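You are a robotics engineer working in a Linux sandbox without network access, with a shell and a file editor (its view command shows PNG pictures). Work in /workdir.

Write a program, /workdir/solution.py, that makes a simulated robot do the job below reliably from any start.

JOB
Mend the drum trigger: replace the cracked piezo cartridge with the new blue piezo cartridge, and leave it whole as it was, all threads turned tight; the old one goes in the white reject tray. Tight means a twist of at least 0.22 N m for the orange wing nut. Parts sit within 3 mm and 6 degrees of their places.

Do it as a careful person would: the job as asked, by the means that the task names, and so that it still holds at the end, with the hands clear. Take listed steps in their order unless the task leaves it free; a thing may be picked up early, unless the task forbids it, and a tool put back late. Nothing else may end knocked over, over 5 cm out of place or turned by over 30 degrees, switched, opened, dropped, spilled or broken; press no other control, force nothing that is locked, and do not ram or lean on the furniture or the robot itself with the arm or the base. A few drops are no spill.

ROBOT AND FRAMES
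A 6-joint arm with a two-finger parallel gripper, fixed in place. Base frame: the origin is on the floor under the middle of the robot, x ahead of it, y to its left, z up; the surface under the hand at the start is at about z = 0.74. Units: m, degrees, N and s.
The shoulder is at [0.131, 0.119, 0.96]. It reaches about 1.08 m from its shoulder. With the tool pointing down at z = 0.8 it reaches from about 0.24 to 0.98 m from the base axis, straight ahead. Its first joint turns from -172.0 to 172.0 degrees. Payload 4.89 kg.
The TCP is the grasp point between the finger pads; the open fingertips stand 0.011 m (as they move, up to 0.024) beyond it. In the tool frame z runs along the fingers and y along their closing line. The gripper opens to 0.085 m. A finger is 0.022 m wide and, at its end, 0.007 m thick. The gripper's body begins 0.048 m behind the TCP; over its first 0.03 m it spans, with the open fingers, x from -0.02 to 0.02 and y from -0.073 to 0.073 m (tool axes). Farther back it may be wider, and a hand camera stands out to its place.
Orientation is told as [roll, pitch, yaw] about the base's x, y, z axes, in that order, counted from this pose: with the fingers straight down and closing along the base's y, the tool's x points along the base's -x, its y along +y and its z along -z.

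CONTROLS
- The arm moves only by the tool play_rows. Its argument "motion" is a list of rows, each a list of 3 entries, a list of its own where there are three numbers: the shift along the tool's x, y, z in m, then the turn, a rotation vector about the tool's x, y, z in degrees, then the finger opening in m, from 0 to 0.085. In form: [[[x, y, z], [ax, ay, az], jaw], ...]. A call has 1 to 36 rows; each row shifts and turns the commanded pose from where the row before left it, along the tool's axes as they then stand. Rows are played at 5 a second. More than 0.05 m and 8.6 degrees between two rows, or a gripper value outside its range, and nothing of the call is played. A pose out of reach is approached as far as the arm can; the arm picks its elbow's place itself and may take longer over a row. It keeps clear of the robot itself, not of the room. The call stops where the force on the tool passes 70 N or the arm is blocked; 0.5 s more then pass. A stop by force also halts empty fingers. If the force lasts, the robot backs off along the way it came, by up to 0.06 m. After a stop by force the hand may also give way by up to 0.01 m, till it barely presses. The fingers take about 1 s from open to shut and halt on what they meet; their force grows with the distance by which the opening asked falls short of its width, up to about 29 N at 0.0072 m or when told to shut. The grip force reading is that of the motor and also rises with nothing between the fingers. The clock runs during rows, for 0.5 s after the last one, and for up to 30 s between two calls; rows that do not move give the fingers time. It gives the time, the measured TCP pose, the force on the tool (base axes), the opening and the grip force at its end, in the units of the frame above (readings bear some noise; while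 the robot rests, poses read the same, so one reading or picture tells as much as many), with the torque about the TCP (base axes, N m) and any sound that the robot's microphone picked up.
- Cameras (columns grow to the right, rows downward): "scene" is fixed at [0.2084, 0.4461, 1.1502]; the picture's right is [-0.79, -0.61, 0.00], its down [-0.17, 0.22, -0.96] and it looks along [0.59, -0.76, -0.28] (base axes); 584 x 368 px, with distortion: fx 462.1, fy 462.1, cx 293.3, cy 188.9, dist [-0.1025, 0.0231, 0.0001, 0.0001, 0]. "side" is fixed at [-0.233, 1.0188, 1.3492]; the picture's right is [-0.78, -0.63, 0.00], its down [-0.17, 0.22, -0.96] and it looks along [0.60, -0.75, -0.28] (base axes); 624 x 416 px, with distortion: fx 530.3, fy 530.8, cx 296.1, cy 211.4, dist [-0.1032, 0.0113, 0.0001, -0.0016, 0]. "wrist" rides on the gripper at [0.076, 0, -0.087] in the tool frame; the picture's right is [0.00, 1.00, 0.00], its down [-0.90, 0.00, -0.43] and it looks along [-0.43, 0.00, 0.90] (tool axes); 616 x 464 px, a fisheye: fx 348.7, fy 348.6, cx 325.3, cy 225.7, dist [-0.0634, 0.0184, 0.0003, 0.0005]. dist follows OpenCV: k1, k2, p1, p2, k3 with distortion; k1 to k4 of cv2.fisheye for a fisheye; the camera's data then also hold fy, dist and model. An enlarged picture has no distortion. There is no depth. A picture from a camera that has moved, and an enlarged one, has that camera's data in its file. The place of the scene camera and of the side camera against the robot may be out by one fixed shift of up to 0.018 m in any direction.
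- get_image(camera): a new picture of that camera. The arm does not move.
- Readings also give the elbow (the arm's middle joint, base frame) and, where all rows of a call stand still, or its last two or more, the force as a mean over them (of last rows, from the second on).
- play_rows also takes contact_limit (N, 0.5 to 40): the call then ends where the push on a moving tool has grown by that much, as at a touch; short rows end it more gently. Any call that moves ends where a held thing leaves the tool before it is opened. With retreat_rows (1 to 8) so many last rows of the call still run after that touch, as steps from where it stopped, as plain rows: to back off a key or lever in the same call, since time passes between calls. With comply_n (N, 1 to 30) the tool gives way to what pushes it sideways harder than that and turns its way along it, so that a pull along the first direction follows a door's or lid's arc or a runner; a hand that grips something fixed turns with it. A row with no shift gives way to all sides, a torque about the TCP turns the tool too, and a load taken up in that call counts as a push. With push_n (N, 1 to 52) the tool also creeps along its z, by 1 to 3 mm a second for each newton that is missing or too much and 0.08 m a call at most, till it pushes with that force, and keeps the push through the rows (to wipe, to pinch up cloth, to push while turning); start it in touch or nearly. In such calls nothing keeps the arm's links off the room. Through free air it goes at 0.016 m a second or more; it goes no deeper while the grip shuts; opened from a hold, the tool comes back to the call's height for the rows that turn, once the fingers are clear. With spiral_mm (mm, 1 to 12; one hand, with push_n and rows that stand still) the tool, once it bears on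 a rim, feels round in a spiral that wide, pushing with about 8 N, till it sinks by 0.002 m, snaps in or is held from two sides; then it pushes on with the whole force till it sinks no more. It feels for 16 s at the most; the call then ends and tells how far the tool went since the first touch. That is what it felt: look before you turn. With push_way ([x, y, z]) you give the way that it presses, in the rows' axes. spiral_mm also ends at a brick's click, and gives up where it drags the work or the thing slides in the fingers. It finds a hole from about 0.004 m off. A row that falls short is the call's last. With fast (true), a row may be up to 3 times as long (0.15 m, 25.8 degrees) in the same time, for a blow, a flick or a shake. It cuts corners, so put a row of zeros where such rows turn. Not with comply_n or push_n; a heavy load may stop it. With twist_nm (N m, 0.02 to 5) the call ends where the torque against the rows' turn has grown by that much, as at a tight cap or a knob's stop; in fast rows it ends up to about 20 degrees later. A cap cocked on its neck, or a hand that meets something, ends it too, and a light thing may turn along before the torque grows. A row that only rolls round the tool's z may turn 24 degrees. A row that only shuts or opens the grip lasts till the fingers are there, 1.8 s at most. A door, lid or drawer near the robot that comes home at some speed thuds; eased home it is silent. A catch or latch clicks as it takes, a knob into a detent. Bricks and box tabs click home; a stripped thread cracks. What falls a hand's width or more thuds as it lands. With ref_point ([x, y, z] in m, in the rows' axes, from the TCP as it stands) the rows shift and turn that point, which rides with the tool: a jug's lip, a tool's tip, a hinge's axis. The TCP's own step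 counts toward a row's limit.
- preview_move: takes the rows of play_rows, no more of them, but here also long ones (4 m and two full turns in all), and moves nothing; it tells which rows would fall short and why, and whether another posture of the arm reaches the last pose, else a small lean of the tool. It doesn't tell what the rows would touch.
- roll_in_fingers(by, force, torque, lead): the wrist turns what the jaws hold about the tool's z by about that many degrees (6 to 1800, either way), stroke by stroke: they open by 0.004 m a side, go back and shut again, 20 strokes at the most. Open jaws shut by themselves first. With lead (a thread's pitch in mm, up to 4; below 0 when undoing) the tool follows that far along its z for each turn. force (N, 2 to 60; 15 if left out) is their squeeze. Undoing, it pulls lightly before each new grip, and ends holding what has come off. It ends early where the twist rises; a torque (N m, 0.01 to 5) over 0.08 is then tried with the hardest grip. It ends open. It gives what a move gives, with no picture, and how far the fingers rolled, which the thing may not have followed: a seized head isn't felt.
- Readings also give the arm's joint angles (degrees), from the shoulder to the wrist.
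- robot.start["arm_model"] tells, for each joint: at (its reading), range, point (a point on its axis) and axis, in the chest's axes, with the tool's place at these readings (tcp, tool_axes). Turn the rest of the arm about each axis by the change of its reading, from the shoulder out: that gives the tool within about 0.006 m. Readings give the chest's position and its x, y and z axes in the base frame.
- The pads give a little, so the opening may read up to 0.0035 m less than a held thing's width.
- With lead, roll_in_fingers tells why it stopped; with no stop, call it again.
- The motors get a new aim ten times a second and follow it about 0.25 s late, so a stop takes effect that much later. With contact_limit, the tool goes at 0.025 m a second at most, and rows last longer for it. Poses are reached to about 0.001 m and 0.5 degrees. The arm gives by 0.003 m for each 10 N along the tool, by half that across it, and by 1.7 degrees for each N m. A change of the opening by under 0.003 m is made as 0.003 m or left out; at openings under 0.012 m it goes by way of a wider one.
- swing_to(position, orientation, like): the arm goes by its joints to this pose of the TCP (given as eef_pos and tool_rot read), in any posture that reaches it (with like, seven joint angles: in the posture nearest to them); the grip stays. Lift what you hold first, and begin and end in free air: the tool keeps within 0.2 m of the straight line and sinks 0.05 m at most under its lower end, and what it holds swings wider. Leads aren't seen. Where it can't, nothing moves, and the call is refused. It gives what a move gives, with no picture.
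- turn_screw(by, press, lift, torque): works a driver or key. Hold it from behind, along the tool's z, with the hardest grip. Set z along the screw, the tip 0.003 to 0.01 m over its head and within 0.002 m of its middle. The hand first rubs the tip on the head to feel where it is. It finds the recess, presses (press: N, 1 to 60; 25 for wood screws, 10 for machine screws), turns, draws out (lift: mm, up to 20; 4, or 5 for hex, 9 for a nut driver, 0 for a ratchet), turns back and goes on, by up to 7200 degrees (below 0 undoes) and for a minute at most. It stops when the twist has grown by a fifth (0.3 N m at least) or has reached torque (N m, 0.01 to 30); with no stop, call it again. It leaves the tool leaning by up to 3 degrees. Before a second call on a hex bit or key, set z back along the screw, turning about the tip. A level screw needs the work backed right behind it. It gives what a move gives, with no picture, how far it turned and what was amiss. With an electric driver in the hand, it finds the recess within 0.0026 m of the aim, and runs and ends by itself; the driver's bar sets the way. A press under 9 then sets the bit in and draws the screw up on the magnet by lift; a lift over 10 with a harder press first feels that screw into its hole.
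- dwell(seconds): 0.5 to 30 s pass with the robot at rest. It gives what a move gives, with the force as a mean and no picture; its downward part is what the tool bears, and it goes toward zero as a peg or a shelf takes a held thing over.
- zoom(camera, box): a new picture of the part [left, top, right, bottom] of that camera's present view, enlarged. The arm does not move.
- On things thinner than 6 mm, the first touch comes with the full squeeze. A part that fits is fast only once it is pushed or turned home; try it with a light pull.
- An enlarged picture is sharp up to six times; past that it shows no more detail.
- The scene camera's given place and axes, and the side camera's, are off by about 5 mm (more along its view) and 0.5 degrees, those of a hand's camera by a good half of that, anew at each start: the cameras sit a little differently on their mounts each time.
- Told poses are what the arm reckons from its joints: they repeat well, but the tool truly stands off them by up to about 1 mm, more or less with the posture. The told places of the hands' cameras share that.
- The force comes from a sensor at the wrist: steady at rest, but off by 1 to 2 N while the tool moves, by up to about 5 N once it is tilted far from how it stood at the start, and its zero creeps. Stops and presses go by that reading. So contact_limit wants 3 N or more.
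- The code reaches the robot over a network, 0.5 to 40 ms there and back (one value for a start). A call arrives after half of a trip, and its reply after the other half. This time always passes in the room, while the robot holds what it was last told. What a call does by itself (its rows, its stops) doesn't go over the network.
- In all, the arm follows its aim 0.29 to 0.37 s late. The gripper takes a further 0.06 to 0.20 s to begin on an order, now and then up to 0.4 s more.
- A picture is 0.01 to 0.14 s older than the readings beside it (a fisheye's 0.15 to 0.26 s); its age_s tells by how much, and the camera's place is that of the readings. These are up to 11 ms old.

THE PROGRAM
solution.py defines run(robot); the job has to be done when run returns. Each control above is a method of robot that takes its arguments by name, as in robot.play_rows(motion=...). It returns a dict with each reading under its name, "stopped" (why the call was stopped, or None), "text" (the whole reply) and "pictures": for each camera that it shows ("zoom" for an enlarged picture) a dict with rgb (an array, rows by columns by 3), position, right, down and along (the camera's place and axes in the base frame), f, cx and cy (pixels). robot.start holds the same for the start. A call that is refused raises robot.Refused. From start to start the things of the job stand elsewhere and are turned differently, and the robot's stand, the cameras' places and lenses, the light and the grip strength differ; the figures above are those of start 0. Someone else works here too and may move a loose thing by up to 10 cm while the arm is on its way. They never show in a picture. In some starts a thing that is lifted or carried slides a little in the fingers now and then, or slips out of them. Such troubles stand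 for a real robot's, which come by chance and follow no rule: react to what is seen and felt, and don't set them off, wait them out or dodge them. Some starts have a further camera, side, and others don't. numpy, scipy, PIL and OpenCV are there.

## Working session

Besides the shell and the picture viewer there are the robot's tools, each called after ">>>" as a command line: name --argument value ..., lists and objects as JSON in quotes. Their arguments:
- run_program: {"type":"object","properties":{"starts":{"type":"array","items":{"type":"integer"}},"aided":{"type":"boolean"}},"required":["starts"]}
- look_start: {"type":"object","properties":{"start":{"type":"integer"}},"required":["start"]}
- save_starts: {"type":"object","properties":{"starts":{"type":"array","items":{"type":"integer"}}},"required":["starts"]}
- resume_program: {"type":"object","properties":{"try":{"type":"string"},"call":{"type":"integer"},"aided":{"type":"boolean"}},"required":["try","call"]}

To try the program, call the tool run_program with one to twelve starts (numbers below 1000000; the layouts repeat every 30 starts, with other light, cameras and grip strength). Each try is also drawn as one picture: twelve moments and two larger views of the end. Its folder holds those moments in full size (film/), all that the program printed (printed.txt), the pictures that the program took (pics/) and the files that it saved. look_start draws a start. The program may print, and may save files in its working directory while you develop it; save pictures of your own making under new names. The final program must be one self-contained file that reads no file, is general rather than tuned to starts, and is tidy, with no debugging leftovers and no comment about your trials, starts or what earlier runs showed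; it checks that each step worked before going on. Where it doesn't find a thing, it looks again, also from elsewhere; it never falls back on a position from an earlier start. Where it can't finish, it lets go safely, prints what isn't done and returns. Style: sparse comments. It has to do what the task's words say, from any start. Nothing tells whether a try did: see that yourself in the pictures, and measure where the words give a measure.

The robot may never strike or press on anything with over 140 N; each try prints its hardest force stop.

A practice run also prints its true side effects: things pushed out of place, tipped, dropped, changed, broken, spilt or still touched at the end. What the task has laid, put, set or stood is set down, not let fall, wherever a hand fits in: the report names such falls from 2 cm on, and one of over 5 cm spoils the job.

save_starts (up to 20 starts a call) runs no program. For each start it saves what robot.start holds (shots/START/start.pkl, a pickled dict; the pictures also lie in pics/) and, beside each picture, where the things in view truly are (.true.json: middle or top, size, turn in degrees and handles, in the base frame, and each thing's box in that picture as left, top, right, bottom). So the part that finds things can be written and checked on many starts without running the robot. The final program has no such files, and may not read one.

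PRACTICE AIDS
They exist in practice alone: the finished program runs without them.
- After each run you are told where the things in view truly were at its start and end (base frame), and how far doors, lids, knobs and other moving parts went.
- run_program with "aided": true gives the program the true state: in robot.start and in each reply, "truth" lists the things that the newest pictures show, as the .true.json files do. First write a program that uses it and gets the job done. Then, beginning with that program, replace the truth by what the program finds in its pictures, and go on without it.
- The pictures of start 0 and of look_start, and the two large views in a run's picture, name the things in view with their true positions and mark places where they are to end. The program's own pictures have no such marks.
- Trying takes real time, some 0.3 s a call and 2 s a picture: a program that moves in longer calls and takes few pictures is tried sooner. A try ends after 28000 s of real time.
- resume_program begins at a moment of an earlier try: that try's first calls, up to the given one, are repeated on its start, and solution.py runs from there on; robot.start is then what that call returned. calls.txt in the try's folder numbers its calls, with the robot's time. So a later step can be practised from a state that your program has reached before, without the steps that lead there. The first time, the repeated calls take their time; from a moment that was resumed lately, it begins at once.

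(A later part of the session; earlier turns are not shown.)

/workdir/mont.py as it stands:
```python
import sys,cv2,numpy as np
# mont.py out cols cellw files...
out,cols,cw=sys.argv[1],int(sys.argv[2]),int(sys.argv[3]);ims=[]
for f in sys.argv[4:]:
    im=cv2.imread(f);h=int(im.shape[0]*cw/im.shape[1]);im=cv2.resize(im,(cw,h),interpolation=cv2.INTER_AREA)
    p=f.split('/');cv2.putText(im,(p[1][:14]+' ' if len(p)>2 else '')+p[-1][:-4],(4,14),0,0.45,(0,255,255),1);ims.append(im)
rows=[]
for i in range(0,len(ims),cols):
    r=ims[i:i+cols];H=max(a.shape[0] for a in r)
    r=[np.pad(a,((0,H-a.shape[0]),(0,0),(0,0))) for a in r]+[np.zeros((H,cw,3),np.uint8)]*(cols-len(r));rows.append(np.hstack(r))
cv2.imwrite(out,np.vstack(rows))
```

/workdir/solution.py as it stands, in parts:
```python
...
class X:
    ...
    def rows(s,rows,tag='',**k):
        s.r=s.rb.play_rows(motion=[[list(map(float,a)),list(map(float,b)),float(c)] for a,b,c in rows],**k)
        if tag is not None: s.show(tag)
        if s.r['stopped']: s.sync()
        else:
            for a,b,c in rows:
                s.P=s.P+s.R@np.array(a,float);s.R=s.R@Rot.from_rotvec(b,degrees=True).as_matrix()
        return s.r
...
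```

>>> run_program --starts '[0]' --aided true

```text
start 0: the program ran to its end; ended at 327 s after 163 calls; force stops 0; side effects: none; picture: runs/007_start0/film.png
truly, at the start (base frame, m): blue piezo cartridge middle [0.605, -0.114, 0.757], turned 25.0 degrees; yellow cushion cap middle [0.765, -0.09, 0.784], turned -90.0 degrees; strike plate middle [0.765, -0.09, 0.798], turned -90.0 degrees; black rubber pad middle [0.765, -0.09, 0.809], turned -90.0 degrees; orange wing nut middle [0.765, -0.018, 0.825], turned -90.0 degrees; orange wing nut middle [0.766, -0.162, 0.825], turned -90.0 degrees; cracked piezo cartridge middle [0.765, -0.09, 0.771], turned -90.0 degrees; scrap top [0.795, -0.315, 0.753], turned -90.0 degrees; trigger base middle [0.765, -0.09, 0.791], turned -90.0 degrees; repair board middle [0.735, -0.09, 0.744], turned -90.0 degrees; white reject tray middle [0.795, -0.315, 0.76], turned -90.0 degrees
truly, at the end (base frame, m): blue piezo cartridge middle [0.605, -0.114, 0.757], turned 25.0 degrees; yellow cushion cap middle [0.63, 0.081, 0.758], turned -90.0 degrees; strike plate middle [0.721, 0.14, 0.753], turned -90.0 degrees; black rubber pad middle [0.801, 0.139, 0.756], turned -90.0 degrees; orange wing nut middle [0.661, -0.002, 0.758], turned -84.0 degrees; orange wing nut middle [0.66, -0.06, 0.758], turned 95.0 degrees; cracked piezo cartridge middle [0.796, -0.315, 0.761], turned -90.0 degrees; scrap top [0.795, -0.315, 0.753], turned -90.0 degrees; trigger base middle [0.765, -0.09, 0.791], turned -90.0 degrees; repair board middle [0.735, -0.09, 0.744], turned -90.0 degrees; white reject tray middle [0.795, -0.315, 0.76], turned -90.0 degrees; trigger leaflet middle [1.099, -0.116, 0.873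], turned -83.0 degrees; blue cloth middle [0.821, -0.121, 0.523], its own corners [[0.752, 0.061, 0.516], [0.914, 0.003, 0.516], [0.849, -0.289, 0.516], [0.711, -0.237, 0.518]], 49% lying open; nine-volt battery middle [0.748, 0.18, 0.548], turned -93.0 degrees
```

```bash
cd /workdir && cat $(ls -d runs/* | tail -1)/log.txt | grep -v -e '^zoom' | grep -v '^go.* 8[78][0-9]\.. y.*w \(4\|5\|6\|30\)' | cut -c1-150; ls $(ls -d runs/* | tail -1)/pics | grep -v -e json -e scene | tr '\n' ' '
```

```text
go 765.1 -19.1 842.9 y 90.0 F 0.2 0.2 0.4 Tz 0.01 w 48.5 0.0 
pull11 765.1 -17.7 855.0 y 90.2 F -2.9 3.5 -1.8 Tz -0.03 w 16.0 28.9 
dz 765.5 -18.9 885.4 y 89.9 F 0.3 0.2 -0.6 Tz -0.02 w 16.0 28.9 
go 660.4 -0.5 886.2 y 89.9 F 0.7 0.1 0.1 Tz -0.01 w 16.0 28.1 
go 660.3 -1.3 794.0 y 89.9 F 0.2 0.3 0.8 Tz -0.01 w 16.0 28.3 
dz 660.1 -1.4 779.3 y 89.9 F 0.3 0.5 0.5 Tz 0.0 w 16.0 28.5 stopped in row 10: the force on the tool changed b
grip 660.1 -1.4 779.2 y 89.9 F 0.2 0.2 0.5 Tz 0.0 w 29.6 0.0 
dz 659.9 -1.2 829.8 y 89.9 F 0.0 -0.3 -0.4 Tz 0.0 w 29.6 0.0 
    true [('orange w', [0.661, -0.002, 0.758], -84.0, 0), ('orange w', [0.766, -0.162, 0.825], -90.0, 0)]
go 659.7 0.5 880.2 y 89.9 F 0.2 0.1 -0.4 Tz -0.01 w 29.6 0.1 
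go 764.9 -161.1 842.3 y 89.9 F -0.2 -0.2 0.5 Tz -0.01 w 47.6 0.0 
pull11 765.3 -162.3 851.4 y 90.2 F 0.5 -3.7 -6.1 Tz -0.04 w 16.0 28.8 
pull12 765.1 -161.8 854.8 y 90.1 F -0.4 0.1 -0.5 Tz -0.03 w 16.0 28.7 
dz 764.8 -161.4 885.7 y 90.1 F 0.4 -0.1 -0.7 Tz -0.03 w 16.0 29.3 
go 659.7 -59.0 885.4 y 90.1 F 0.2 -0.5 0.3 Tz -0.01 w 16.0 28.8 
go 658.8 -59.3 793.1 y 90.1 F 0.0 0.3 0.2 Tz 0.0 w 16.0 28.7 
dz 659.3 -59.6 778.4 y 90.1 F 0.1 0.2 0.4 Tz 0.02 w 16.0 28.4 stopped in row 10: the force on the tool changed b
grip 659.3 -59.6 778.4 y 90.1 F -0.1 0.3 0.2 Tz 0.02 w 29.9 0.0 
dz 659.2 -59.6 828.3 y 90.1 F -0.1 0.2 -1.0 Tz -0.01 w 29.9 0.0 
    true [('orange w', [0.661, -0.002, 0.758], -84.0, 0), ('orange w', [0.66, -0.06, 0.758], 95.0, 0)]
go 659.7 -59.4 880.1 y 90.1 F 0.1 0.1 -0.7 Tz -0.01 w 29.9 0.1 
go 765.1 -89.5 827.4 y 90.1 F 0.0 -0.1 0.3 Tz -0.01 w 52.0 0.1 
grip 765.1 -89.5 827.9 y 90.1 F -0.1 0.2 0.8 Tz 0.0 w 34.8 28.3 
dz 764.8 -89.6 828.4 y 90.1 F -0.1 0.1 -0.7 Tz 0.0 w 34.8 28.6 
dz 765.0 -89.6 830.6 y 90.1 F -0.1 0.2 -1.5 Tz -0.01 w 34.8 28.3 
dz 765.1 -89.6 832.8 y 90.1 F 0.0 0.0 -1.4 Tz -0.01 w 34.8 28.7 
dz 764.9 -89.4 837.3 y 90.1 F -0.3 0.2 -1.8 Tz -0.03 w 34.8 29.1 
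go 765.1 -89.4 880.1 y 90.1 F -0.1 0.2 -1.7 Tz -0.01 w 34.8 29.1 
    true [('black ru', [0.765, -0.09, 0.861], -90.0, 0), ('cracked ', [0.765, -0.09, 0.771], -90.0, 0)]
go 799.7 139.8 879.8 y 90.1 F 0.1 -0.2 -1.8 Tz -0.01 w 34.8 28.6 
go 799.8 138.9 785.7 y 90.1 F -0.4 0.1 -0.7 Tz -0.01 w 34.8 28.6 
dz 800.2 139.6 774.8 y 90.1 F -0.1 0.5 0.2 Tz 0.01 w 34.8 29.0 stopped in row 8: the force on the tool changed by
grip 800.2 139.6 774.8 y 90.1 F -0.1 0.3 0.3 Tz 0.02 w 52.0 0.0 
    true [('black ru', [0.801, 0.139, 0.756], -90.0, 0)]
go 764.4 -89.7 816.8 y 90.1 F 0.1 0.3 0.4 Tz -0.01 w 60.0 0.1 
grip 764.4 -89.7 816.9 y 90.1 F -0.1 0.3 0.1 Tz 0.01 w 44.0 28.6 
dz 764.3 -89.9 818.4 y 90.1 F -0.4 0.3 -1.8 Tz -0.02 w 44.0 28.6 
dz 764.5 -89.5 819.8 y 90.1 F -0.4 0.3 -2.2 Tz -0.01 w 44.0 28.5 
dz 764.6 -89.8 822.2 y 90.1 F -0.4 0.2 -2.2 Tz -0.02 w 44.0 28.5 
dz 764.3 -89.6 826.1 y 90.1 F -0.4 0.1 -2.4 Tz -0.02 w 44.0 28.1 
    true [('strike p', [0.765, -0.09, 0.861], -90.0, 0), ('cracked ', [0.765, -0.09, 0.771], -90.0, 0)]
go 720.2 140.3 783.8 y 90.1 F -0.2 0.4 -1.1 Tz 0.0 w 44.0 28.7 
dz 720.2 140.4 771.8 y 90.1 F 0.0 0.4 -0.5 Tz 0.01 w 44.0 28.4 stopped in row 9: the force on the tool changed by
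grip 720.2 140.4 771.8 y 90.1 F -0.3 0.5 0.1 Tz -0.01 w 60.4 0.0 
    true [('strike p', [0.721, 0.14, 0.753], -90.0, 0)]
go 764.5 -91.0 800.7 y 89.6 F -0.1 0.0 -0.1 Tz 0.01 w 60.4 0.0 
grip 764.6 -91.0 800.9 y 89.6 F -0.2 0.2 -0.0 Tz 0.02 w 44.0 29.3 
dz 764.2 -91.0 802.4 y 89.6 F -0.2 0.1 -0.2 Tz -0.01 w 44.0 28.9 
dz 764.3 -90.9 804.7 y 89.6 F -0.4 0.4 -0.5 Tz 0.0 w 44.0 28.6 
dz 764.3 -91.1 806.6 y 89.6 F -0.4 0.3 -0.9 Tz -0.01 w 44.0 28.5 
dz 764.3 -91.1 810.5 y 89.6 F -0.2 0.2 -0.8 Tz 0.01 w 44.0 28.9 
    true [('yellow c', [0.764, -0.09, 0.864], -90.0, 0), ('cracked ', [0.765, -0.09, 0.771], -90.0, 0)]
go 629.6 80.1 785.9 y 89.6 F 0.0 0.1 0.2 Tz -0.02 w 44.0 28.7 
dz 629.6 80.4 775.0 y 89.6 F 0.1 0.1 0.6 Tz 0.0 w 44.0 28.3 stopped in row 8: the force on the tool changed by
grip 629.6 80.4 775.0 y 89.6 F -0.3 -0.0 0.2 Tz 0.01 w 60.9 0.0 
    true [('yellow c', [0.63, 0.081, 0.758], -90.0, 0)]
go 765.7 -90.5 792.2 y 90.1 F -0.7 0.2 0.3 Tz 0.01 w 50.8 0.0 
grip 765.5 -90.5 792.5 y 90.1 F -1.4 -0.0 0.5 Tz 0.01 w 34.0 28.9 
dz 765.6 -90.4 794.0 y 90.1 F -0.7 -0.1 -0.3 Tz 0.0 w 34.0 28.8 
dz 765.4 -90.5 795.7 y 90.1 F -0.1 -0.1 -0.6 Tz -0.01 w 34.0 28.5 
dz 765.6 -90.5 797.5 y 90.1 F -0.2 0.1 -0.6 Tz -0.02 w 34.0 29.1 
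dz 765.6 -90.6 802.0 y 90.1 F -0.2 0.0 -1.0 Tz 0.0 w 34.0 28.5 
go 765.4 -90.3 879.9 y 90.1 F -0.6 0.2 -0.8 Tz -0.02 w 34.0 28.6 
    true [('cracked ', [0.766, -0.09, 0.859], -90.0, 0)]
go 796.0 -315.3 879.8 y 90.1 F -0.1 0.2 -0.5 Tz 0.01 w 34.0 28.7 
go 795.6 -315.0 794.6 y 90.1 F -0.9 -0.1 0.3 Tz -0.01 w 34.0 28.5 
dz 795.7 -315.0 782.3 y 90.1 F -0.1 -0.5 0.6 Tz 0.03 w 34.0 29.3 stopped in row 10: the force on the tool changed b
grip 795.6 -314.9 782.3 y 90.1 F -0.1 -0.1 0.2 Tz 0.02 w 50.8 0.1 
    true [('cracked ', [0.796, -0.315, 0.761], -90.0, 0)]
000_side.png 000_wrist.png 041_zoom.png 050_zoom.png 093_zoom.png 101_zoom.png 104_wrist.png 105_zoom.png 106_zoom.png 109_wrist.png 116_wrist.png 125_wrist.png 126_zoom.png 127_zoom.png 130_wrist.png 137_wrist.png 146_wrist.png 147_zoom.png 148_zoom.png 151_wrist.png 158_wrist.png 167_wrist.png 168_zoom.png 169_zoom.png 172_wrist.png 179_wrist.png 188_zoom.png 189_zoom.png 191_wrist.png 192_zoom.png 193_zoom.png 
```

```bash
cd /workdir
python mont.py v/m.png 4 420 runs/007_start0/pics/{041_zoom,050_zoom,105_zoom,126_zoom,147_zoom,148_zoom,168_zoom,169_zoom,188_zoom,189_zoom,192_zoom,193_zoom}.png; python mont.py v/m2.png 3 560 runs/007_start0/pics/{116,137,158,179,146,191}_wrist.png
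```

```text
(no output)
```

View /workdir/v/m.png

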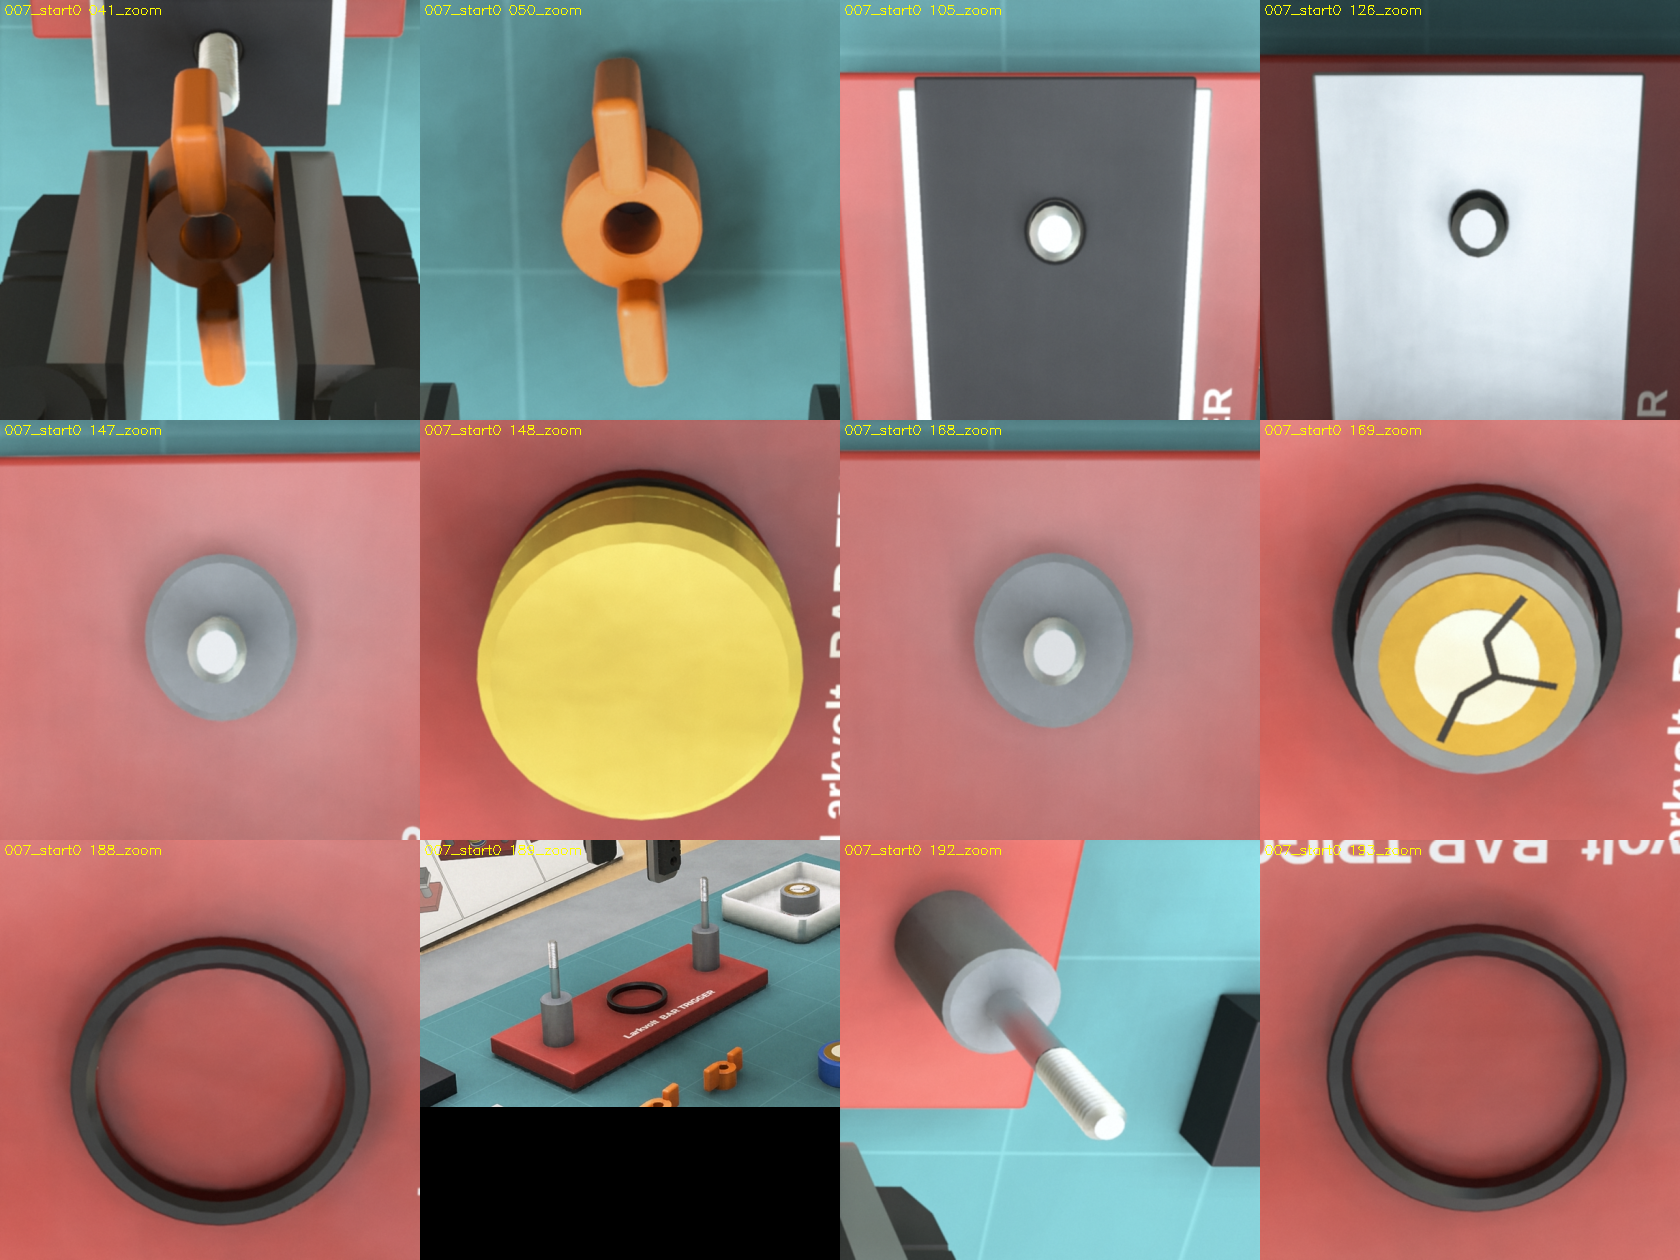

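View /workdir/v/m2.png

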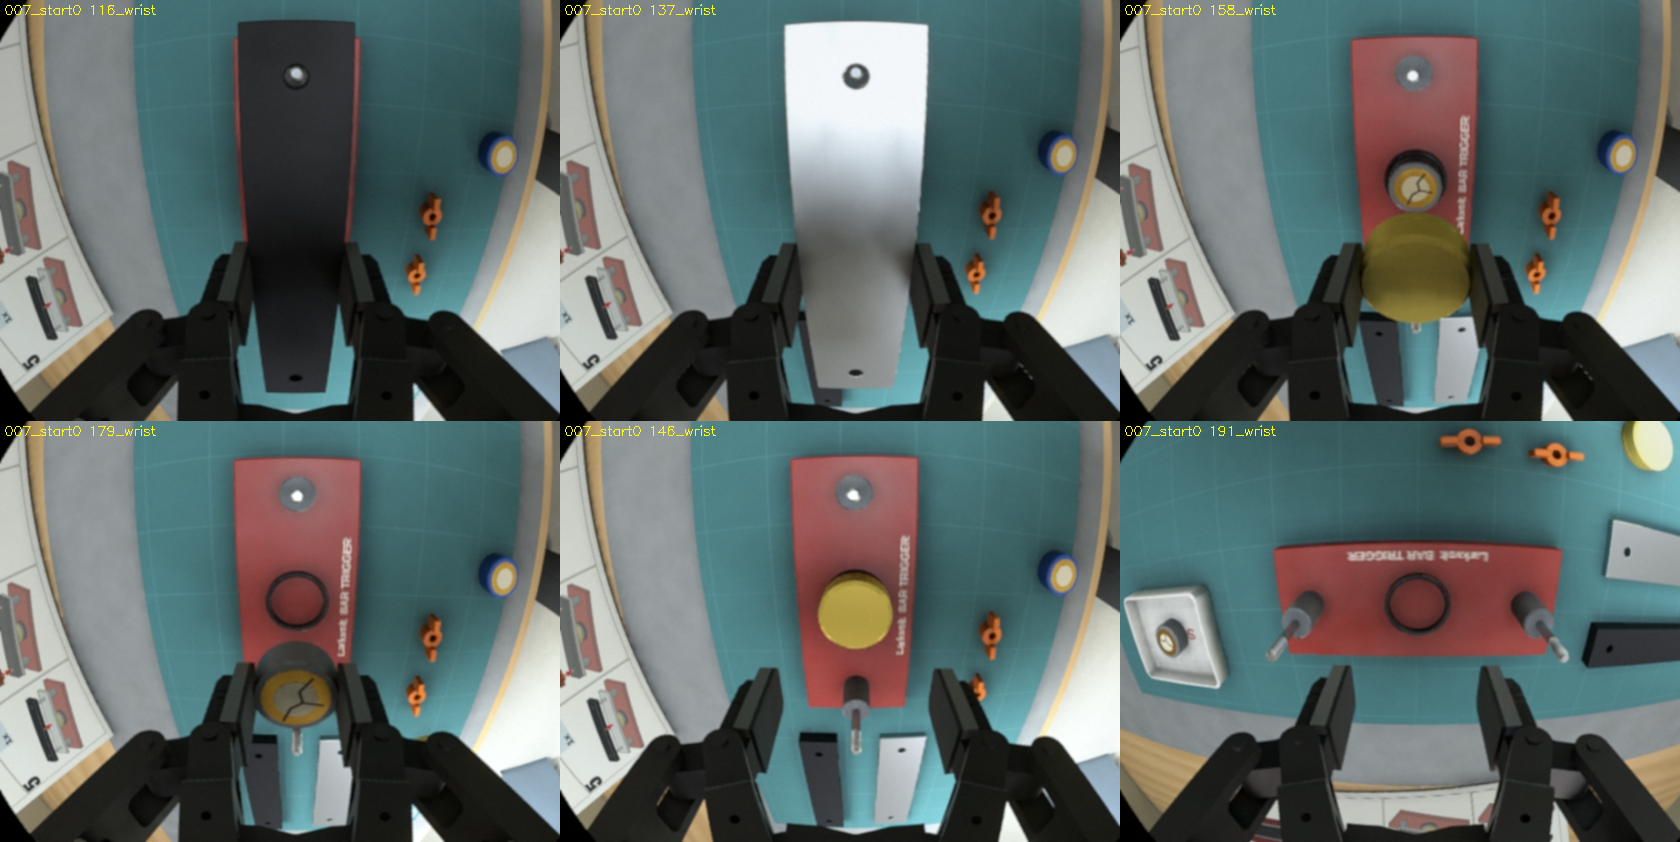

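```bash
cd /workdir
cat > aided.py <<'E'
import numpy as np
from scipy.spatial.transform import Rotation as Rot
R0=np.diag([-1.,1,-1])
def toolR(rpy): return Rot.from_euler('xyz',rpy,degrees=True).as_matrix()@R0
LOG=open('log.txt','w')
def log(*a): print(*a,file=LOG,flush=True)
class Lost(Exception): pass
def tip(w): return np.interp(w,[0,.016,.03,.04,.05,.065,.085],[.0238,.0239,.0232,.0219,.0206,.0174,.0105])
class A:
    def __init__(s,robot):
        s.rb=robot;s.r=robot.start;s.jaw=0.085;s.sync();s.T={};s.held=None;s.ref=None;s.upd()
    def sync(s): s.P=np.array(s.r['eef_pos']);s.R=toolR(s.r['tool_rot'])
    def upd(s):
        nuts=[t for t in s.r['truth'] if 'nut' in t['name']]
        for t in s.r['truth']:
            n=t['name']
            if 'centre' not in t or abs(t['centre'][2]-.8)>.2 and n not in s.T: continue
            if 'nut' in n:
                k=[m for m in s.T if 'nut' in m]
                n=min(k,key=lambda m:np.linalg.norm(np.subtract(s.T[m]['centre'],t['centre']))) if len(k)==2 else 'nut%d'%len(k)
                if s.held and 'nut' in s.held:
                    o='nut%d'%(1-int(s.held[3]));n=o if np.linalg.norm(np.subtract(s.T[o]['centre'],t['centre']))<.004 else s.held
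            if n in s.T and n!=s.held and np.linalg.norm(np.subtract(s.T[n]['centre'],t['centre']))>.004: log('  !!MOVED t',s.r['time'],n,s.T[n]['centre'],'->',t['centre'],t['yaw'],t['tilt'])
            s.T[n]=t
        if s.held and s.ref is not None:
            rel=s.rel()
            if np.linalg.norm(rel[:3]-s.ref[:3])>1.9 or abs(rel[3]-s.ref[3])>2.5: log('  !!SLID t',s.r['time'],s.held,s.ref.round(1),'->',rel.round(1),'w',s.r['width'],s.T[s.held]['centre']);s.ref=rel
    def rel(s):
        t=s.T[s.held];return np.r_[(np.array(t['centre'])-s.r['eef_pos'])@toolR(s.r['tool_rot'])*1000,t['tilt']]
    def path(s,way,tag='',**k):
        P,R=s.P,s.R;rows=[]
        for p,R1,jaw,step in way:
            rv=Rot.from_matrix(R.T@R1).as_rotvec(degrees=True) if not np.isscalar(R1) else np.array([0,0,R1]);d=p-P
            n=int(max(1,np.ceil(np.linalg.norm(d)/step),np.ceil(np.linalg.norm(rv)/(23 if np.isscalar(R1) else 8))));Pa,Ra=P,R
            for i in range(1,n+1):
                a=np.round(R.T@(Pa+d*i/n-P),4);b=np.round(Rot.from_matrix(R.T@Ra@Rot.from_rotvec(rv*i/n,degrees=True).as_matrix()).as_rotvec(degrees=True),1)
                rows.append([a.tolist(),b.tolist(),jaw]);P=P+R@a;R=R@Rot.from_rotvec(b,degrees=True).as_matrix()
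            s.jaw=jaw
        s.r=r=s.rb.play_rows(motion=rows,**k);s.P,s.R=P,R
        if r['stopped']: s.sync()
        ex=[l[:150] for l in r['text'].split('\n') if l!=r['stopped'] and l.split(':')[0] not in ('mean force','time','eef_pos','tool_rot','force','wrist_torque','width','grip_force','joint angles','elbow','chest position','chest axes',"joints allow a turn about the tool's z of")]
        if tag or ex or (r['stopped'] and 'as was asked' not in r['stopped']): log(tag,'t',r['time'],(np.array(r['eef_pos'])*1000).round(1),'err',((np.array(r['eef_pos'])-P)*1000).round(1),r['tool_rot'],'F',r.get('mean force',r['force']),'w',r['width'],r['grip_force'],(r['stopped'] or '')[:90],*ex)
        s.upd();return r
    def go(s,p,yaw=None,jaw=None,step=.03,still=0,**k):
        p=np.array(p,float);R=s.R if yaw is None else toolR([0,0,yaw] if np.isscalar(yaw) else yaw);jaw=s.jaw if jaw is None else jaw
        return s.path([(p,R,jaw,step)]+[(p,0,jaw,1)]*still,**k)
    def z(s,z,**k): return s.go([s.P[0],s.P[1],z],**k)
    def grip(s,j,**k): return s.go(s.P,jaw=j,**k)
    def c(s,n): return np.array(s.T[n]['centre'])
    def pick(s,n,w,up,yaw=90):
        for i in range(3):
            c=s.c(n);s.go([c[0],c[1],.88],yaw,w+.02);s.rb.get_image(camera='wrist');s.grip(s.jaw)
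            if np.linalg.norm(c-s.c(n))<.002: break
        if 'nut' in n or 'pad' in n or 'plate' in n: yaw=(s.T[n]['yaw']-0)%180
        s.go([c[0],c[1],c[2]+.045],yaw);s.z(c[2]+up+tip(w),step=.004,contact_limit=5);s.grip(0,tag='grip '+n);s.held=n;s.ref=s.rel()
    def chk(s):
        if s.r['width']<.01: 
            s.rb.get_image(camera='wrist');s.rb.get_image(camera='scene');s.grip(.06);log('  !!LOST',s.held,s.T[s.held]);s.held=None;s.z(.88);raise Lost
    def put(s,xy,zc,w,yaw=90,tag='put'):
        s.z(.88,step=.01);s.chk();s.go([*xy,.88],yaw);s.chk();d=s.c(s.held)-s.r['eef_pos'];xy=np.array(xy)-d[:2]
        s.go([*xy,.875]);s.z(.875 if zc>.79 else zc-d[2]+.012);s.chk();s.z(zc-d[2]-.006,step=.003,contact_limit=4,tag=tag+' %s want %.1f'%(s.held,1000*(zc-d[2])));s.chk()
    def rel_(s,w):
        n=s.held;s.ref=None;s.grip(w+.016);s.z(.88,step=.02);s.held=None;log('   left',n,s.T[n]['centre'],s.T[n]['yaw'],s.T[n]['tilt'])
def run(robot):
    a=A(robot);pad,plate,cap,old,new='black rubber pad','strike plate','yellow cushion cap','cracked piezo cartridge','blue piezo cartridge'
    T=a.c(pad);a.go([T[0]-.03,T[1]-.05,1.0],0);robot.get_image(camera='wrist');robot.get_image(camera='scene');a.grip(.085)
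    studs=[a.c('nut0')[:2],a.c('nut1')[:2]]
    def move(n,w,up,xy,zc,keep=False):
        for k in range(3):
            try:
                if not a.held:
                    if a.T[n]['tilt']>40: log('cannot',a.T[n]);raise SystemExit
                    a.pick(n,w,up,0 if a.T[n]['tilt']>10 else 90)
                a.put(xy() if callable(xy) else xy,zc,w)
                if not keep: a.rel_(w)
                return
            except Lost: pass
    try:
        for i in (0,1):
            n='nut%d'%i;a.pick(n,.016,-.0065);a.ref=None
            for k in range(7):
                P=a.P;way=[]
                for j in range(2): way+=[(P,0,.048,1),(P,180,.048,1),(P,0,0,1),(P+[0,0,.0005],-180,0,1)];P=P+[0,0,.0005]
                a.path(way)
            a.ref=a.rel();move(n,.016,-.0065,T[:2]+[-.085,.09+.05*i],.758)
        move(pad,.036,-.0045,T[:2]+[.04,.23],.756);move(plate,.044,-.003,T[:2]+[-.04,.25],.753);move(cap,.044,-.005,T[:2]+[-.12,.22],.758)
        if old not in a.T: robot.get_image(camera='scene');a.grip(a.jaw)
        move(old,.034,-.002,lambda:a.c('white reject tray')[:2],.7615)
        if a.T[new]['tilt']>10: move(new,.034,-.002,T[:2]+[-.09,-.05],.7575)
        B=lambda:a.c('trigger base')[:2]
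        move(new,.034,-.002,B,.7715);move(cap,.044,-.005,B,.784);move(plate,.044,-.003,B,.798);move(pad,.036,-.0045,B,.809)
        for i in (0,1):
            n='nut%d'%i;move(n,.016,-.0065,studs[i],.831,True);a.ref=None;a.z(a.P[2]-.001)
            a.path([(a.P-[0,0,.0005],180,0,1)],tag='first')
            for k in range(16):
                P=a.P;a.path([(P,0,.048,1),(P,-180,.048,1),(P,0,0,1),(P-[0,0,.0005],180,0,1)],tag='in%d'%k if k>9 else '')
                if k>9: log('    Tz',a.r['wrist_torque'][2],a.T[n]['centre'],a.T[n]['yaw'])
                if a.r['wrist_torque'][2]>.25: break
            a.rel_(.032)
    except SystemExit: pass
E
cp aided.py solution.py
```

```text
(no output)
```

>>> run_program --starts '[1,2]' --aided true

```text
start 1: the program ran to its end; ended at 578 s after 204 calls; force stops 0; side effects: none; picture: runs/008_start1/film.png
truly, at the start (base frame, m): blue piezo cartridge middle [0.503, -0.277, 0.757], turned -51.0 degrees; yellow cushion cap middle [0.615, -0.04, 0.784], turned -90.0 degrees; strike plate middle [0.615, -0.04, 0.798], turned -90.0 degrees; black rubber pad middle [0.615, -0.04, 0.809], turned -90.0 degrees; orange wing nut middle [0.615, 0.032, 0.825], turned -90.0 degrees; orange wing nut middle [0.616, -0.112, 0.825], turned -90.0 degrees; cracked piezo cartridge middle [0.615, -0.04, 0.771], turned -90.0 degrees; scrap top [0.645, -0.265, 0.753], turned -90.0 degrees; white reject tray middle [0.645, -0.265, 0.76], turned -90.0 degrees
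truly, at the end (base frame, m): blue piezo cartridge middle [0.627, -0.037, 0.771], turned -62.0 degrees; yellow cushion cap middle [0.627, -0.037, 0.784], turned -101.0 degrees; strike plate middle [0.628, -0.038, 0.798], turned -101.0 degrees; black rubber pad middle [0.628, -0.037, 0.809], turned -101.0 degrees; orange wing nut middle [0.64, 0.033, 0.825], turned -69.0 degrees; orange wing nut middle [0.613, -0.108, 0.825], turned -62.0 degrees; cracked piezo cartridge middle [0.645, -0.266, 0.761], turned -90.0 degrees; scrap top [0.646, -0.265, 0.753], turned -90.0 degrees; trigger base middle [0.627, -0.037, 0.791], turned -101.0 degrees; repair board middle [0.586, -0.04, 0.744], turned -90.0 degrees; white reject tray middle [0.646, -0.265, 0.76], turned -90.0 degrees; trigger leaflet middle [0.952, -0.026, 0.873], turned -98.0 degrees
truly, parts that move: brown carton left wall turns from 90 (shut) to 0 (open) degrees: 2 at the start, 2 to 2 on the way, 2 at the end; brown carton left bottom flap turns from 90 (shut) to 0 (open) degrees: 0 at the start, 0 to 0 on the way, 0 at the end

start 2: the program crashed; ended at 641 s after 252 calls; force stops 0; side effects: none; picture: runs/008_start2/film.png
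truly, at the start (base frame, m): blue piezo cartridge middle [0.579, -0.188, 0.755], turned 54.0 degrees; yellow cushion cap middle [0.765, 0.01, 0.784], turned -90.0 degrees; strike plate middle [0.765, 0.01, 0.798], turned -90.0 degrees; black rubber pad middle [0.765, 0.01, 0.809], turned -90.0 degrees; orange wing nut middle [0.765, 0.082, 0.825], turned -90.0 degrees; orange wing nut middle [0.765, -0.062, 0.825], turned -90.0 degrees; cracked piezo cartridge middle [0.765, 0.01, 0.771], turned -90.0 degrees; scrap top [0.795, -0.215, 0.753], turned -90.0 degrees; repair board middle [0.735, 0.01, 0.744], turned -90.0 degrees; trigger base middle [0.765, 0.01, 0.791], turned -90.0 degrees; white reject tray middle [0.795, -0.215, 0.76], turned -90.0 degrees
truly, at the end (base frame, m): blue piezo cartridge middle [0.752, 0.01, 0.771], turned -126.0 degrees; yellow cushion cap middle [0.752, 0.01, 0.784], turned -101.0 degrees; strike plate middle [0.753, 0.011, 0.798], turned -101.0 degrees; black rubber pad middle [0.753, 0.009, 0.809], turned -101.0 degrees; orange wing nut middle [0.766, 0.081, 0.825], turned 120.0 degrees; orange wing nut middle [0.679, 0.151, 0.758], turned -115.0 degrees; cracked piezo cartridge middle [0.796, -0.215, 0.761], turned -90.0 degrees; scrap top [0.795, -0.215, 0.753], turned -90.0 degrees; trigger base middle [0.753, 0.01, 0.791], turned -101.0 degrees; repair board middle [0.735, 0.01, 0.744], turned -90.0 degrees; trigger leaflet middle [1.067, -0.004, 0.873], turned -96.0 degrees; white reject tray middle [0.795, -0.215, 0.76], turned -90.0 degrees
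truly, parts that move: brown carton left wall turns from 90 (shut) to 0 (open) degrees: 2 at the start, 2 to 2 on the way, 2 at the end; brown carton left bottom flap turns from 90 (shut) to 0 (open) degrees: 0 at the start, 0 to 0 on the way, 0 at the end
Traceback (most recent call last):
  File "solution.py", line 99, in run
    a.rel_(.032)
    ~~~~~~^^^^^^
  File "solution.py", line 63, in rel_
    n=s.held;s.ref=None;s.grip(w+.016);s.z(.88,step=.02);s.held=None;log('   left',n,s.T[n]['centre'],s.T[n]['yaw'],s.T[n]['tilt'])
                                                                                     ~~~^^^
KeyError: None
```

```bash
cd /workdir; for d in $(ls -d runs/* | tail -2); do echo $d; grep -v '^grip' $d/log.txt | cut -c1-170; done | head -90
```

```text
runs/008_start1
put nut0 want 776.0 t 97.5 [529.9  50.6 776.4] err [-0.5  0.1  6.4] [0.0, 0.0, 90.1] F [-0.6, 0.4, 0.8] w 0.0161 29.9 stopped in row 7: the force on the tool changed by a
   left nut0 [0.53, 0.05, 0.758] -114.0 0
put nut1 want 775.7 t 194.9 [530.9 100.2 776.1] err [ 0.3 -0.1  6.4] [0.0, -0.2, 89.7] F [-0.2, -0.1, 1.0] w 0.0161 30.0 stopped in row 6: the force on the tool changed b
   left nut1 [0.53, 0.1, 0.758] -115.0 0
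put black rubber pad want 774.3 t 213.4 [654.6 191.1 774.6] err [-0.5  0.6  6.3] [0.0, 0.3, 90.2] F [0.1, 0.4, -0.9] w 0.0348 28.3 stopped in row 7: the force on the tool
   left black rubber pad [0.654, 0.191, 0.756] -90.0 0
put strike plate want 771.0 t 233.5 [575.1 209.5 770.8] err [-0.4 -0.1  5.8] [-0.1, 0.0, 90.2] F [0.3, 0.0, -0.2] w 0.0439 29.2 stopped in row 7: the force on the tool ch
   left strike plate [0.575, 0.21, 0.753] -90.0 0
put yellow cushion cap want 773.2 t 254.2 [495.2 180.3 773.9] err [-0.1  0.4  6.7] [0.2, -0.1, 89.9] F [0.1, -0.1, 0.7] w 0.0439 29.4 stopped in row 7: the force on the t
   left yellow cushion cap [0.495, 0.181, 0.758] -90.0 0
put cracked piezo cartridge want 781.4 t 274.1 [ 644.7 -266.4  781.4] err [-0.5 -0.4  6. ] [0.0, 0.1, 89.9] F [0.5, 0.3, 0.7] w 0.0341 29.6 stopped in row 6: the force on
   left cracked piezo cartridge [0.645, -0.266, 0.761] -90.0 0
put blue piezo cartridge want 792.0 t 293.8 [614.2 -39.9 791.9] err [0.  0.1 5.9] [0.0, 0.0, 89.9] F [0.3, -0.2, 0.2] w 0.0335 30.0 stopped in row 7: the force on the too
   left blue piezo cartridge [0.614, -0.04, 0.771] -51.0 0
put yellow cushion cap want 800.8 t 315.1 [614.  -40.  800.8] err [0.1 0.2 6. ] [-0.1, 0.1, 89.9] F [0.1, -0.2, 0.2] w 0.0439 29.3 stopped in row 7: the force on the tool
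   left yellow cushion cap [0.614, -0.04, 0.784] -90.0 0
put strike plate want 817.9 t 338.8 [614.7 -41.2 817.4] err [ 0.1 -0.3  5.5] [0.1, -0.1, 90.4] F [0.4, 0.4, -0.2] w 0.0439 29.3 stopped in row 22: the force on the tool c
   left strike plate [0.614, -0.041, 0.798] -90.0 0
put black rubber pad want 827.9 t 360.9 [614.8 -39.9 828.1] err [0.2 0.1 6.2] [0.0, -0.2, 89.9] F [0.6, 0.3, 0.3] w 0.0348 28.5 stopped in row 18: the force on the tool c
   left black rubber pad [0.615, -0.04, 0.809] -90.0 0
put nut0 want 847.8 t 379.1 [614.8  31.9 857.3] err [-0.4  0.1 15.5] [-0.1, 0.3, 90.0] F [-0.3, 0.3, 0.0] w 0.0161 29.6 stopped in row 9: the force on the tool changed by
first t 382.5 [614.8  32.2 855.5] err [-0.   0.3 -0.3] [0.0, 0.1, -90.2] F [-1.8, 3.0, -0.2] w 0.0161 29.6 
in10 t 454.1 [614.6  30.9 852.5] err [-0.2 -1.   2.2] [-0.1, -0.1, -89.9] F [-3.8, -1.4, 4.8] w 0.0057 28.8 
    Tz 0.1 [0.614, 0.032, 0.825] -89.0
in11 t 460.8 [614.6  31.2 852. ] err [-0.2 -0.7  2.2] [-0.1, 0.0, -89.9] F [-2.3, 0.7, 4.4] w 0.0057 29.9 
    Tz 0.09 [0.614, 0.032, 0.825] 91.0
in12 t 467.2 [615.2  31.6 851.5] err [ 0.4 -0.3  2.2] [0.0, 0.0, -88.1] F [1.8, -0.4, 0.3] w 0.0185 29.5 
    Tz 1.25 [0.615, 0.032, 0.825] -57.0
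   left nut0 [0.615, 0.032, 0.825] -58.0 0
put nut1 want 848.5 t 490.4 [ 616.3 -112.8  859.9] err [-0.2 -0.5 17.4] [-0.1, -0.2, 89.7] F [-0.2, 0.2, -0.3] w 0.0161 29.7 stopped in row 7: the force on the tool chang
first t 493.7 [ 615.5 -112.8  858.8] err [-0.8 -0.   0.4] [-0.2, 0.3, -89.9] F [-3.0, 0.0, -0.2] w 0.0161 29.9 
in10 t 562.5 [ 615.7 -113.4  853.2] err [-0.6 -0.6  0.3] [-0.2, 0.2, -90.0] F [-4.1, -1.6, -1.1] w 0.0057 29.4 
    Tz 0.1 [0.615, -0.112, 0.825] -89.0
in11 t 569.0 [ 615.7 -113.4  852.9] err [-0.6 -0.6  0.5] [-0.3, -0.1, -90.0] F [-3.8, -2.0, -1.2] w 0.0057 29.0 
    Tz 0.1 [0.615, -0.112, 0.825] 91.0
in12 t 575.1 [ 615.5 -110.8  852. ] err [-0.8  2.   0.1] [-0.3, 0.2, -88.7] F [-3.4, 4.0, -1.3] w 0.0164 29.9 
  !!MOVED t 575.1 blue piezo cartridge [0.616, -0.04, 0.771] -> [0.627, -0.037, 0.771] -62.0 0
  !!MOVED t 575.1 yellow cushion cap [0.616, -0.04, 0.784] -> [0.627, -0.037, 0.784] -101.0 0
  !!MOVED t 575.1 strike plate [0.616, -0.041, 0.798] -> [0.628, -0.038, 0.798] -101.0 0
  !!MOVED t 575.1 black rubber pad [0.616, -0.04, 0.809] -> [0.628, -0.038, 0.809] -101.0 0
  !!MOVED t 575.1 trigger base [0.615, -0.04, 0.791] -> [0.627, -0.037, 0.791] -101.0 0
    Tz 0.77 [0.614, -0.108, 0.825] -62.0
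   left nut1 [0.613, -0.108, 0.825] -62.0 0
runs/008_start2
put nut0 want 776.0 t 97.6 [680.6  99.8 775.6] err [ 0.2 -0.1  5.6] [-0.1, -0.1, 89.9] F [0.2, 0.3, 0.5] w 0.0161 28.3 stopped in row 6: the force on the tool changed by 
   left nut0 [0.68, 0.1, 0.758] -115.0 0
put nut1 want 776.3 t 196.5 [679.7 150.5 776. ] err [ 0.1 -0.   5.7] [0.1, 0.1, 90.0] F [0.0, -0.2, 0.9] w 0.0161 29.0 stopped in row 7: the force on the tool changed by 
   left nut1 [0.679, 0.15, 0.758] -115.0 0
put black rubber pad want 773.9 t 215.3 [804.8 240.2 774.3] err [-0.4  0.1  6.4] [0.1, 0.0, 90.0] F [-0.7, -1.5, 1.7] w 0.0347 29.1 stopped in row 6: the force on the too
   left black rubber pad [0.805, 0.24, 0.756] -90.0 0
put strike plate want 771.4 t 235.7 [725.6 260.1 771.5] err [-0.1 -0.3  6.1] [0.0, 0.0, 90.0] F [0.1, 0.0, -1.5] w 0.0441 28.5 stopped in row 7: the force on the tool cha
   left strike plate [0.726, 0.26, 0.753] -90.0 0
put yellow cushion cap want 773.6 t 256.8 [644.6 230.8 774.1] err [-0.3  0.2  6.5] [0.0, 0.0, 90.0] F [0.1, 0.1, 1.1] w 0.0441 28.0 stopped in row 6: the force on the too
   left yellow cushion cap [0.644, 0.231, 0.758] -89.0 0
put cracked piezo cartridge want 782.0 t 277.2 [ 796.1 -214.9  782.2] err [1.  0.1 6.2] [0.0, 0.0, 90.0] F [0.4, 0.1, 1.2] w 0.0339 28.5 stopped in row 7: the force on th
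   left cracked piezo cartridge [0.796, -0.215, 0.761] -90.0 0
  !!MOVED t 285.6 blue piezo cartridge [0.578, -0.188, 0.755] -> [0.558, -0.111, 0.749] -113.0 2
  !!MOVED t 287.7 blue piezo cartridge [0.558, -0.111, 0.749] -> [0.557, -0.106, 0.748] -115.0 0
  !!SLID t 292.3 blue piezo cartridge [21.5 82.2 27.7  0. ] -> [ 21.   82.4 131.3   0. ] w 0.0 [0.557, -0.106, 0.748]
  !!LOST blue piezo cartridge {'name': 'blue piezo cartridge', 'centre': [0.557, -0.106, 0.748], 'size': [0.034, 0.034, 0.017], 'yaw': -115.0, 'tilt': 0, 'foot_top_z': [0
put blue piezo cartridge want 778.2 t 312.7 [675.7 -40.  778.3] err [ 0.1 -0.   6.1] [-0.2, 0.0, 90.0] F [0.2, 0.0, 1.0] w 0.0339 28.7 stopped in row 7: the force on the 
   left blue piezo cartridge [0.675, -0.04, 0.757] -115.0 0
put blue piezo cartridge want 791.6 t 331.6 [765.1   9.9 791.9] err [-0.4  0.   6.3] [-0.1, -0.1, 90.0] F [0.0, 0.1, 1.0] w 0.0339 28.8 stopped in row 6: the force on the
   left blue piezo cartridge [0.765, 0.01, 0.771] -115.0 0
put yellow cushion cap want 800.2 t 353.1 [765.4  10.  800.7] err [ 0.4 -0.   6.5] [0.2, 0.3, 90.0] F [-0.1, 0.5, 1.7] w 0.0441 28.7 stopped in row 6: the force on the to
   left yellow cushion cap [0.765, 0.01, 0.784] -89.0 0
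put strike plate want 817.4 t 377.1 [765.   11.  816.9] err [-0.5  0.4  5.5] [-0.1, -0.2, 90.1] F [0.1, -0.2, 0.3] w 0.0441 28.2 stopped in row 22: the force on the tool 
   left strike plate [0.765, 0.011, 0.798] -90.0 0
put black rubber pad want 827.8 t 399.3 [765.7   8.7 827.4] err [ 0.4 -0.2  5.6] [0.0, -0.1, 90.1] F [0.1, -0.2, 0.5] w 0.0347 28.8 stopped in row 18: the force on the to
   left black rubber pad [0.766, 0.009, 0.809] -90.0 0
put nut0 want 847.8 t 418.7 [764.6  82.  847.7] err [-0.5 -0.3  5.9] [-0.1, -0.1, 89.6] F [-0.1, 0.4, 1.1] w 0.0161 29.2 stopped in row 12: the force on the tool changed 
first t 422.0 [764.7  82.  847.2] err [ 0.1 -0.   1. ] [-0.1, -0.1, -90.2] F [-0.6, 0.4, 3.0] w 0.0161 28.7 
in10 t 488.2 [764.5  82.  841.1] err [-0.1 -0.   0.4] [0.0, -0.1, -90.0] F [-0.7, 0.2, 0.4] w 0.0161 28.9 
    Tz 0.1 [0.765, 0.082, 0.825] -89.0
in11 t 494.1 [766.3  80.7 840.7] err [ 1.7 -1.3  0.5] [0.1, -0.3, -88.4] F [1.6, -3.6, 4.3] w 0.0171 29.0 
  !!MOVED t 494.1 blue piezo cartridge [0.765, 0.01, 0.771] -> [0.752, 0.01, 0.771] -126.0 0
  !!MOVED t 494.1 yellow cushion cap [0.765, 0.01, 0.784] -> [0.752, 0.01, 0.784] -101.0 0
  !!MOVED t 494.1 strike plate [0.765, 0.011, 0.798] -> [0.753, 0.011, 0.798] -101.0 0
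  !!MOVED t 494.1 black rubber pad [0.766, 0.01, 0.809] -> [0.753, 0.009, 0.809] -101.0 0
  !!MOVED t 494.1 trigger base [0.765, 0.01, 0.791] -> [0.753, 0.01, 0.791] -101.0 0
    Tz 0.93 [0.766, 0.081, 0.825] 120.0
   left nut0 [0.766, 0.081, 0.825] 120.0 0
 t 500.0 [723.4 114.4 880.2] err [ 44.4 -36.6   0.2] [0.1, -0.1, -177.1] F [-0.8, -0.2, 0.0] w 0.036 0.0  out of reach, approached as far as the arm can: row 12 (row 12: 
 t 501.8 [723.3 113.3 878.1] err [ 44.3 -37.7  75.1] [0.1, -0.2, -177.1] F [-0.2, 0.3, 0.1] w 0.0357 0.2  out of reach, approached as far as the arm can: row 1 (row 1: jo
  !!SLID t 508.3 nut1 [-42.4 -40.2  91.9   0. ] -> [-41.5 -40.4 196.5   0. ] w 0.0 [0.679, 0.151, 0.758]
  !!LOST nut1 {'name': 'orange wing nut', 'centre': [0.679, 0.151, 0.758], 'size': [0.036, 0.016, 0.018], 'yaw': -115.0, 'tilt': 0, 'foot_top_z': [0.749, 0.767]}
  !!SLID t 521.3 nut1 [-42.6 -39.8  91.8   0. ] -> [-42.1 -39.7 197.1   0. ] w 0.0 [0.679, 0.151, 0.758]
  !!LOST nut1 {'name': 'orange wing nut', 'centre': [0.679, 0.151, 0.758], 'size': [0.036, 0.016, 0.018], 'yaw': -115.0, 'tilt': 0, 'foot_top_z': [0.749, 0.767]}
  !!SLID t 534.6 nut1 [-41.9 -39.8  92.7   0. ] -> [-41.4 -39.7 196.9   0. ] w 0.0 [0.679, 0.151, 0.758]
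```

```bash
cd /workdir
python - <<'E'
s=open('aided.py').read()
a=s.index("            n='nut%d'%i;move(n,.016,-.0065,studs[i]");b=s.index("    except SystemExit")
s=s[:a]+"            n='nut%d'%i;move(n,.016,-.0065,studs[i],.831)\n"+s[b:]
s=s.replace("yaw=(s.T[n]['yaw']-0)%180","yaw=(s.T[n]['yaw']+30)%180-30")
open('solution.py','w').write(s)
E
```

```text
(no output)
```

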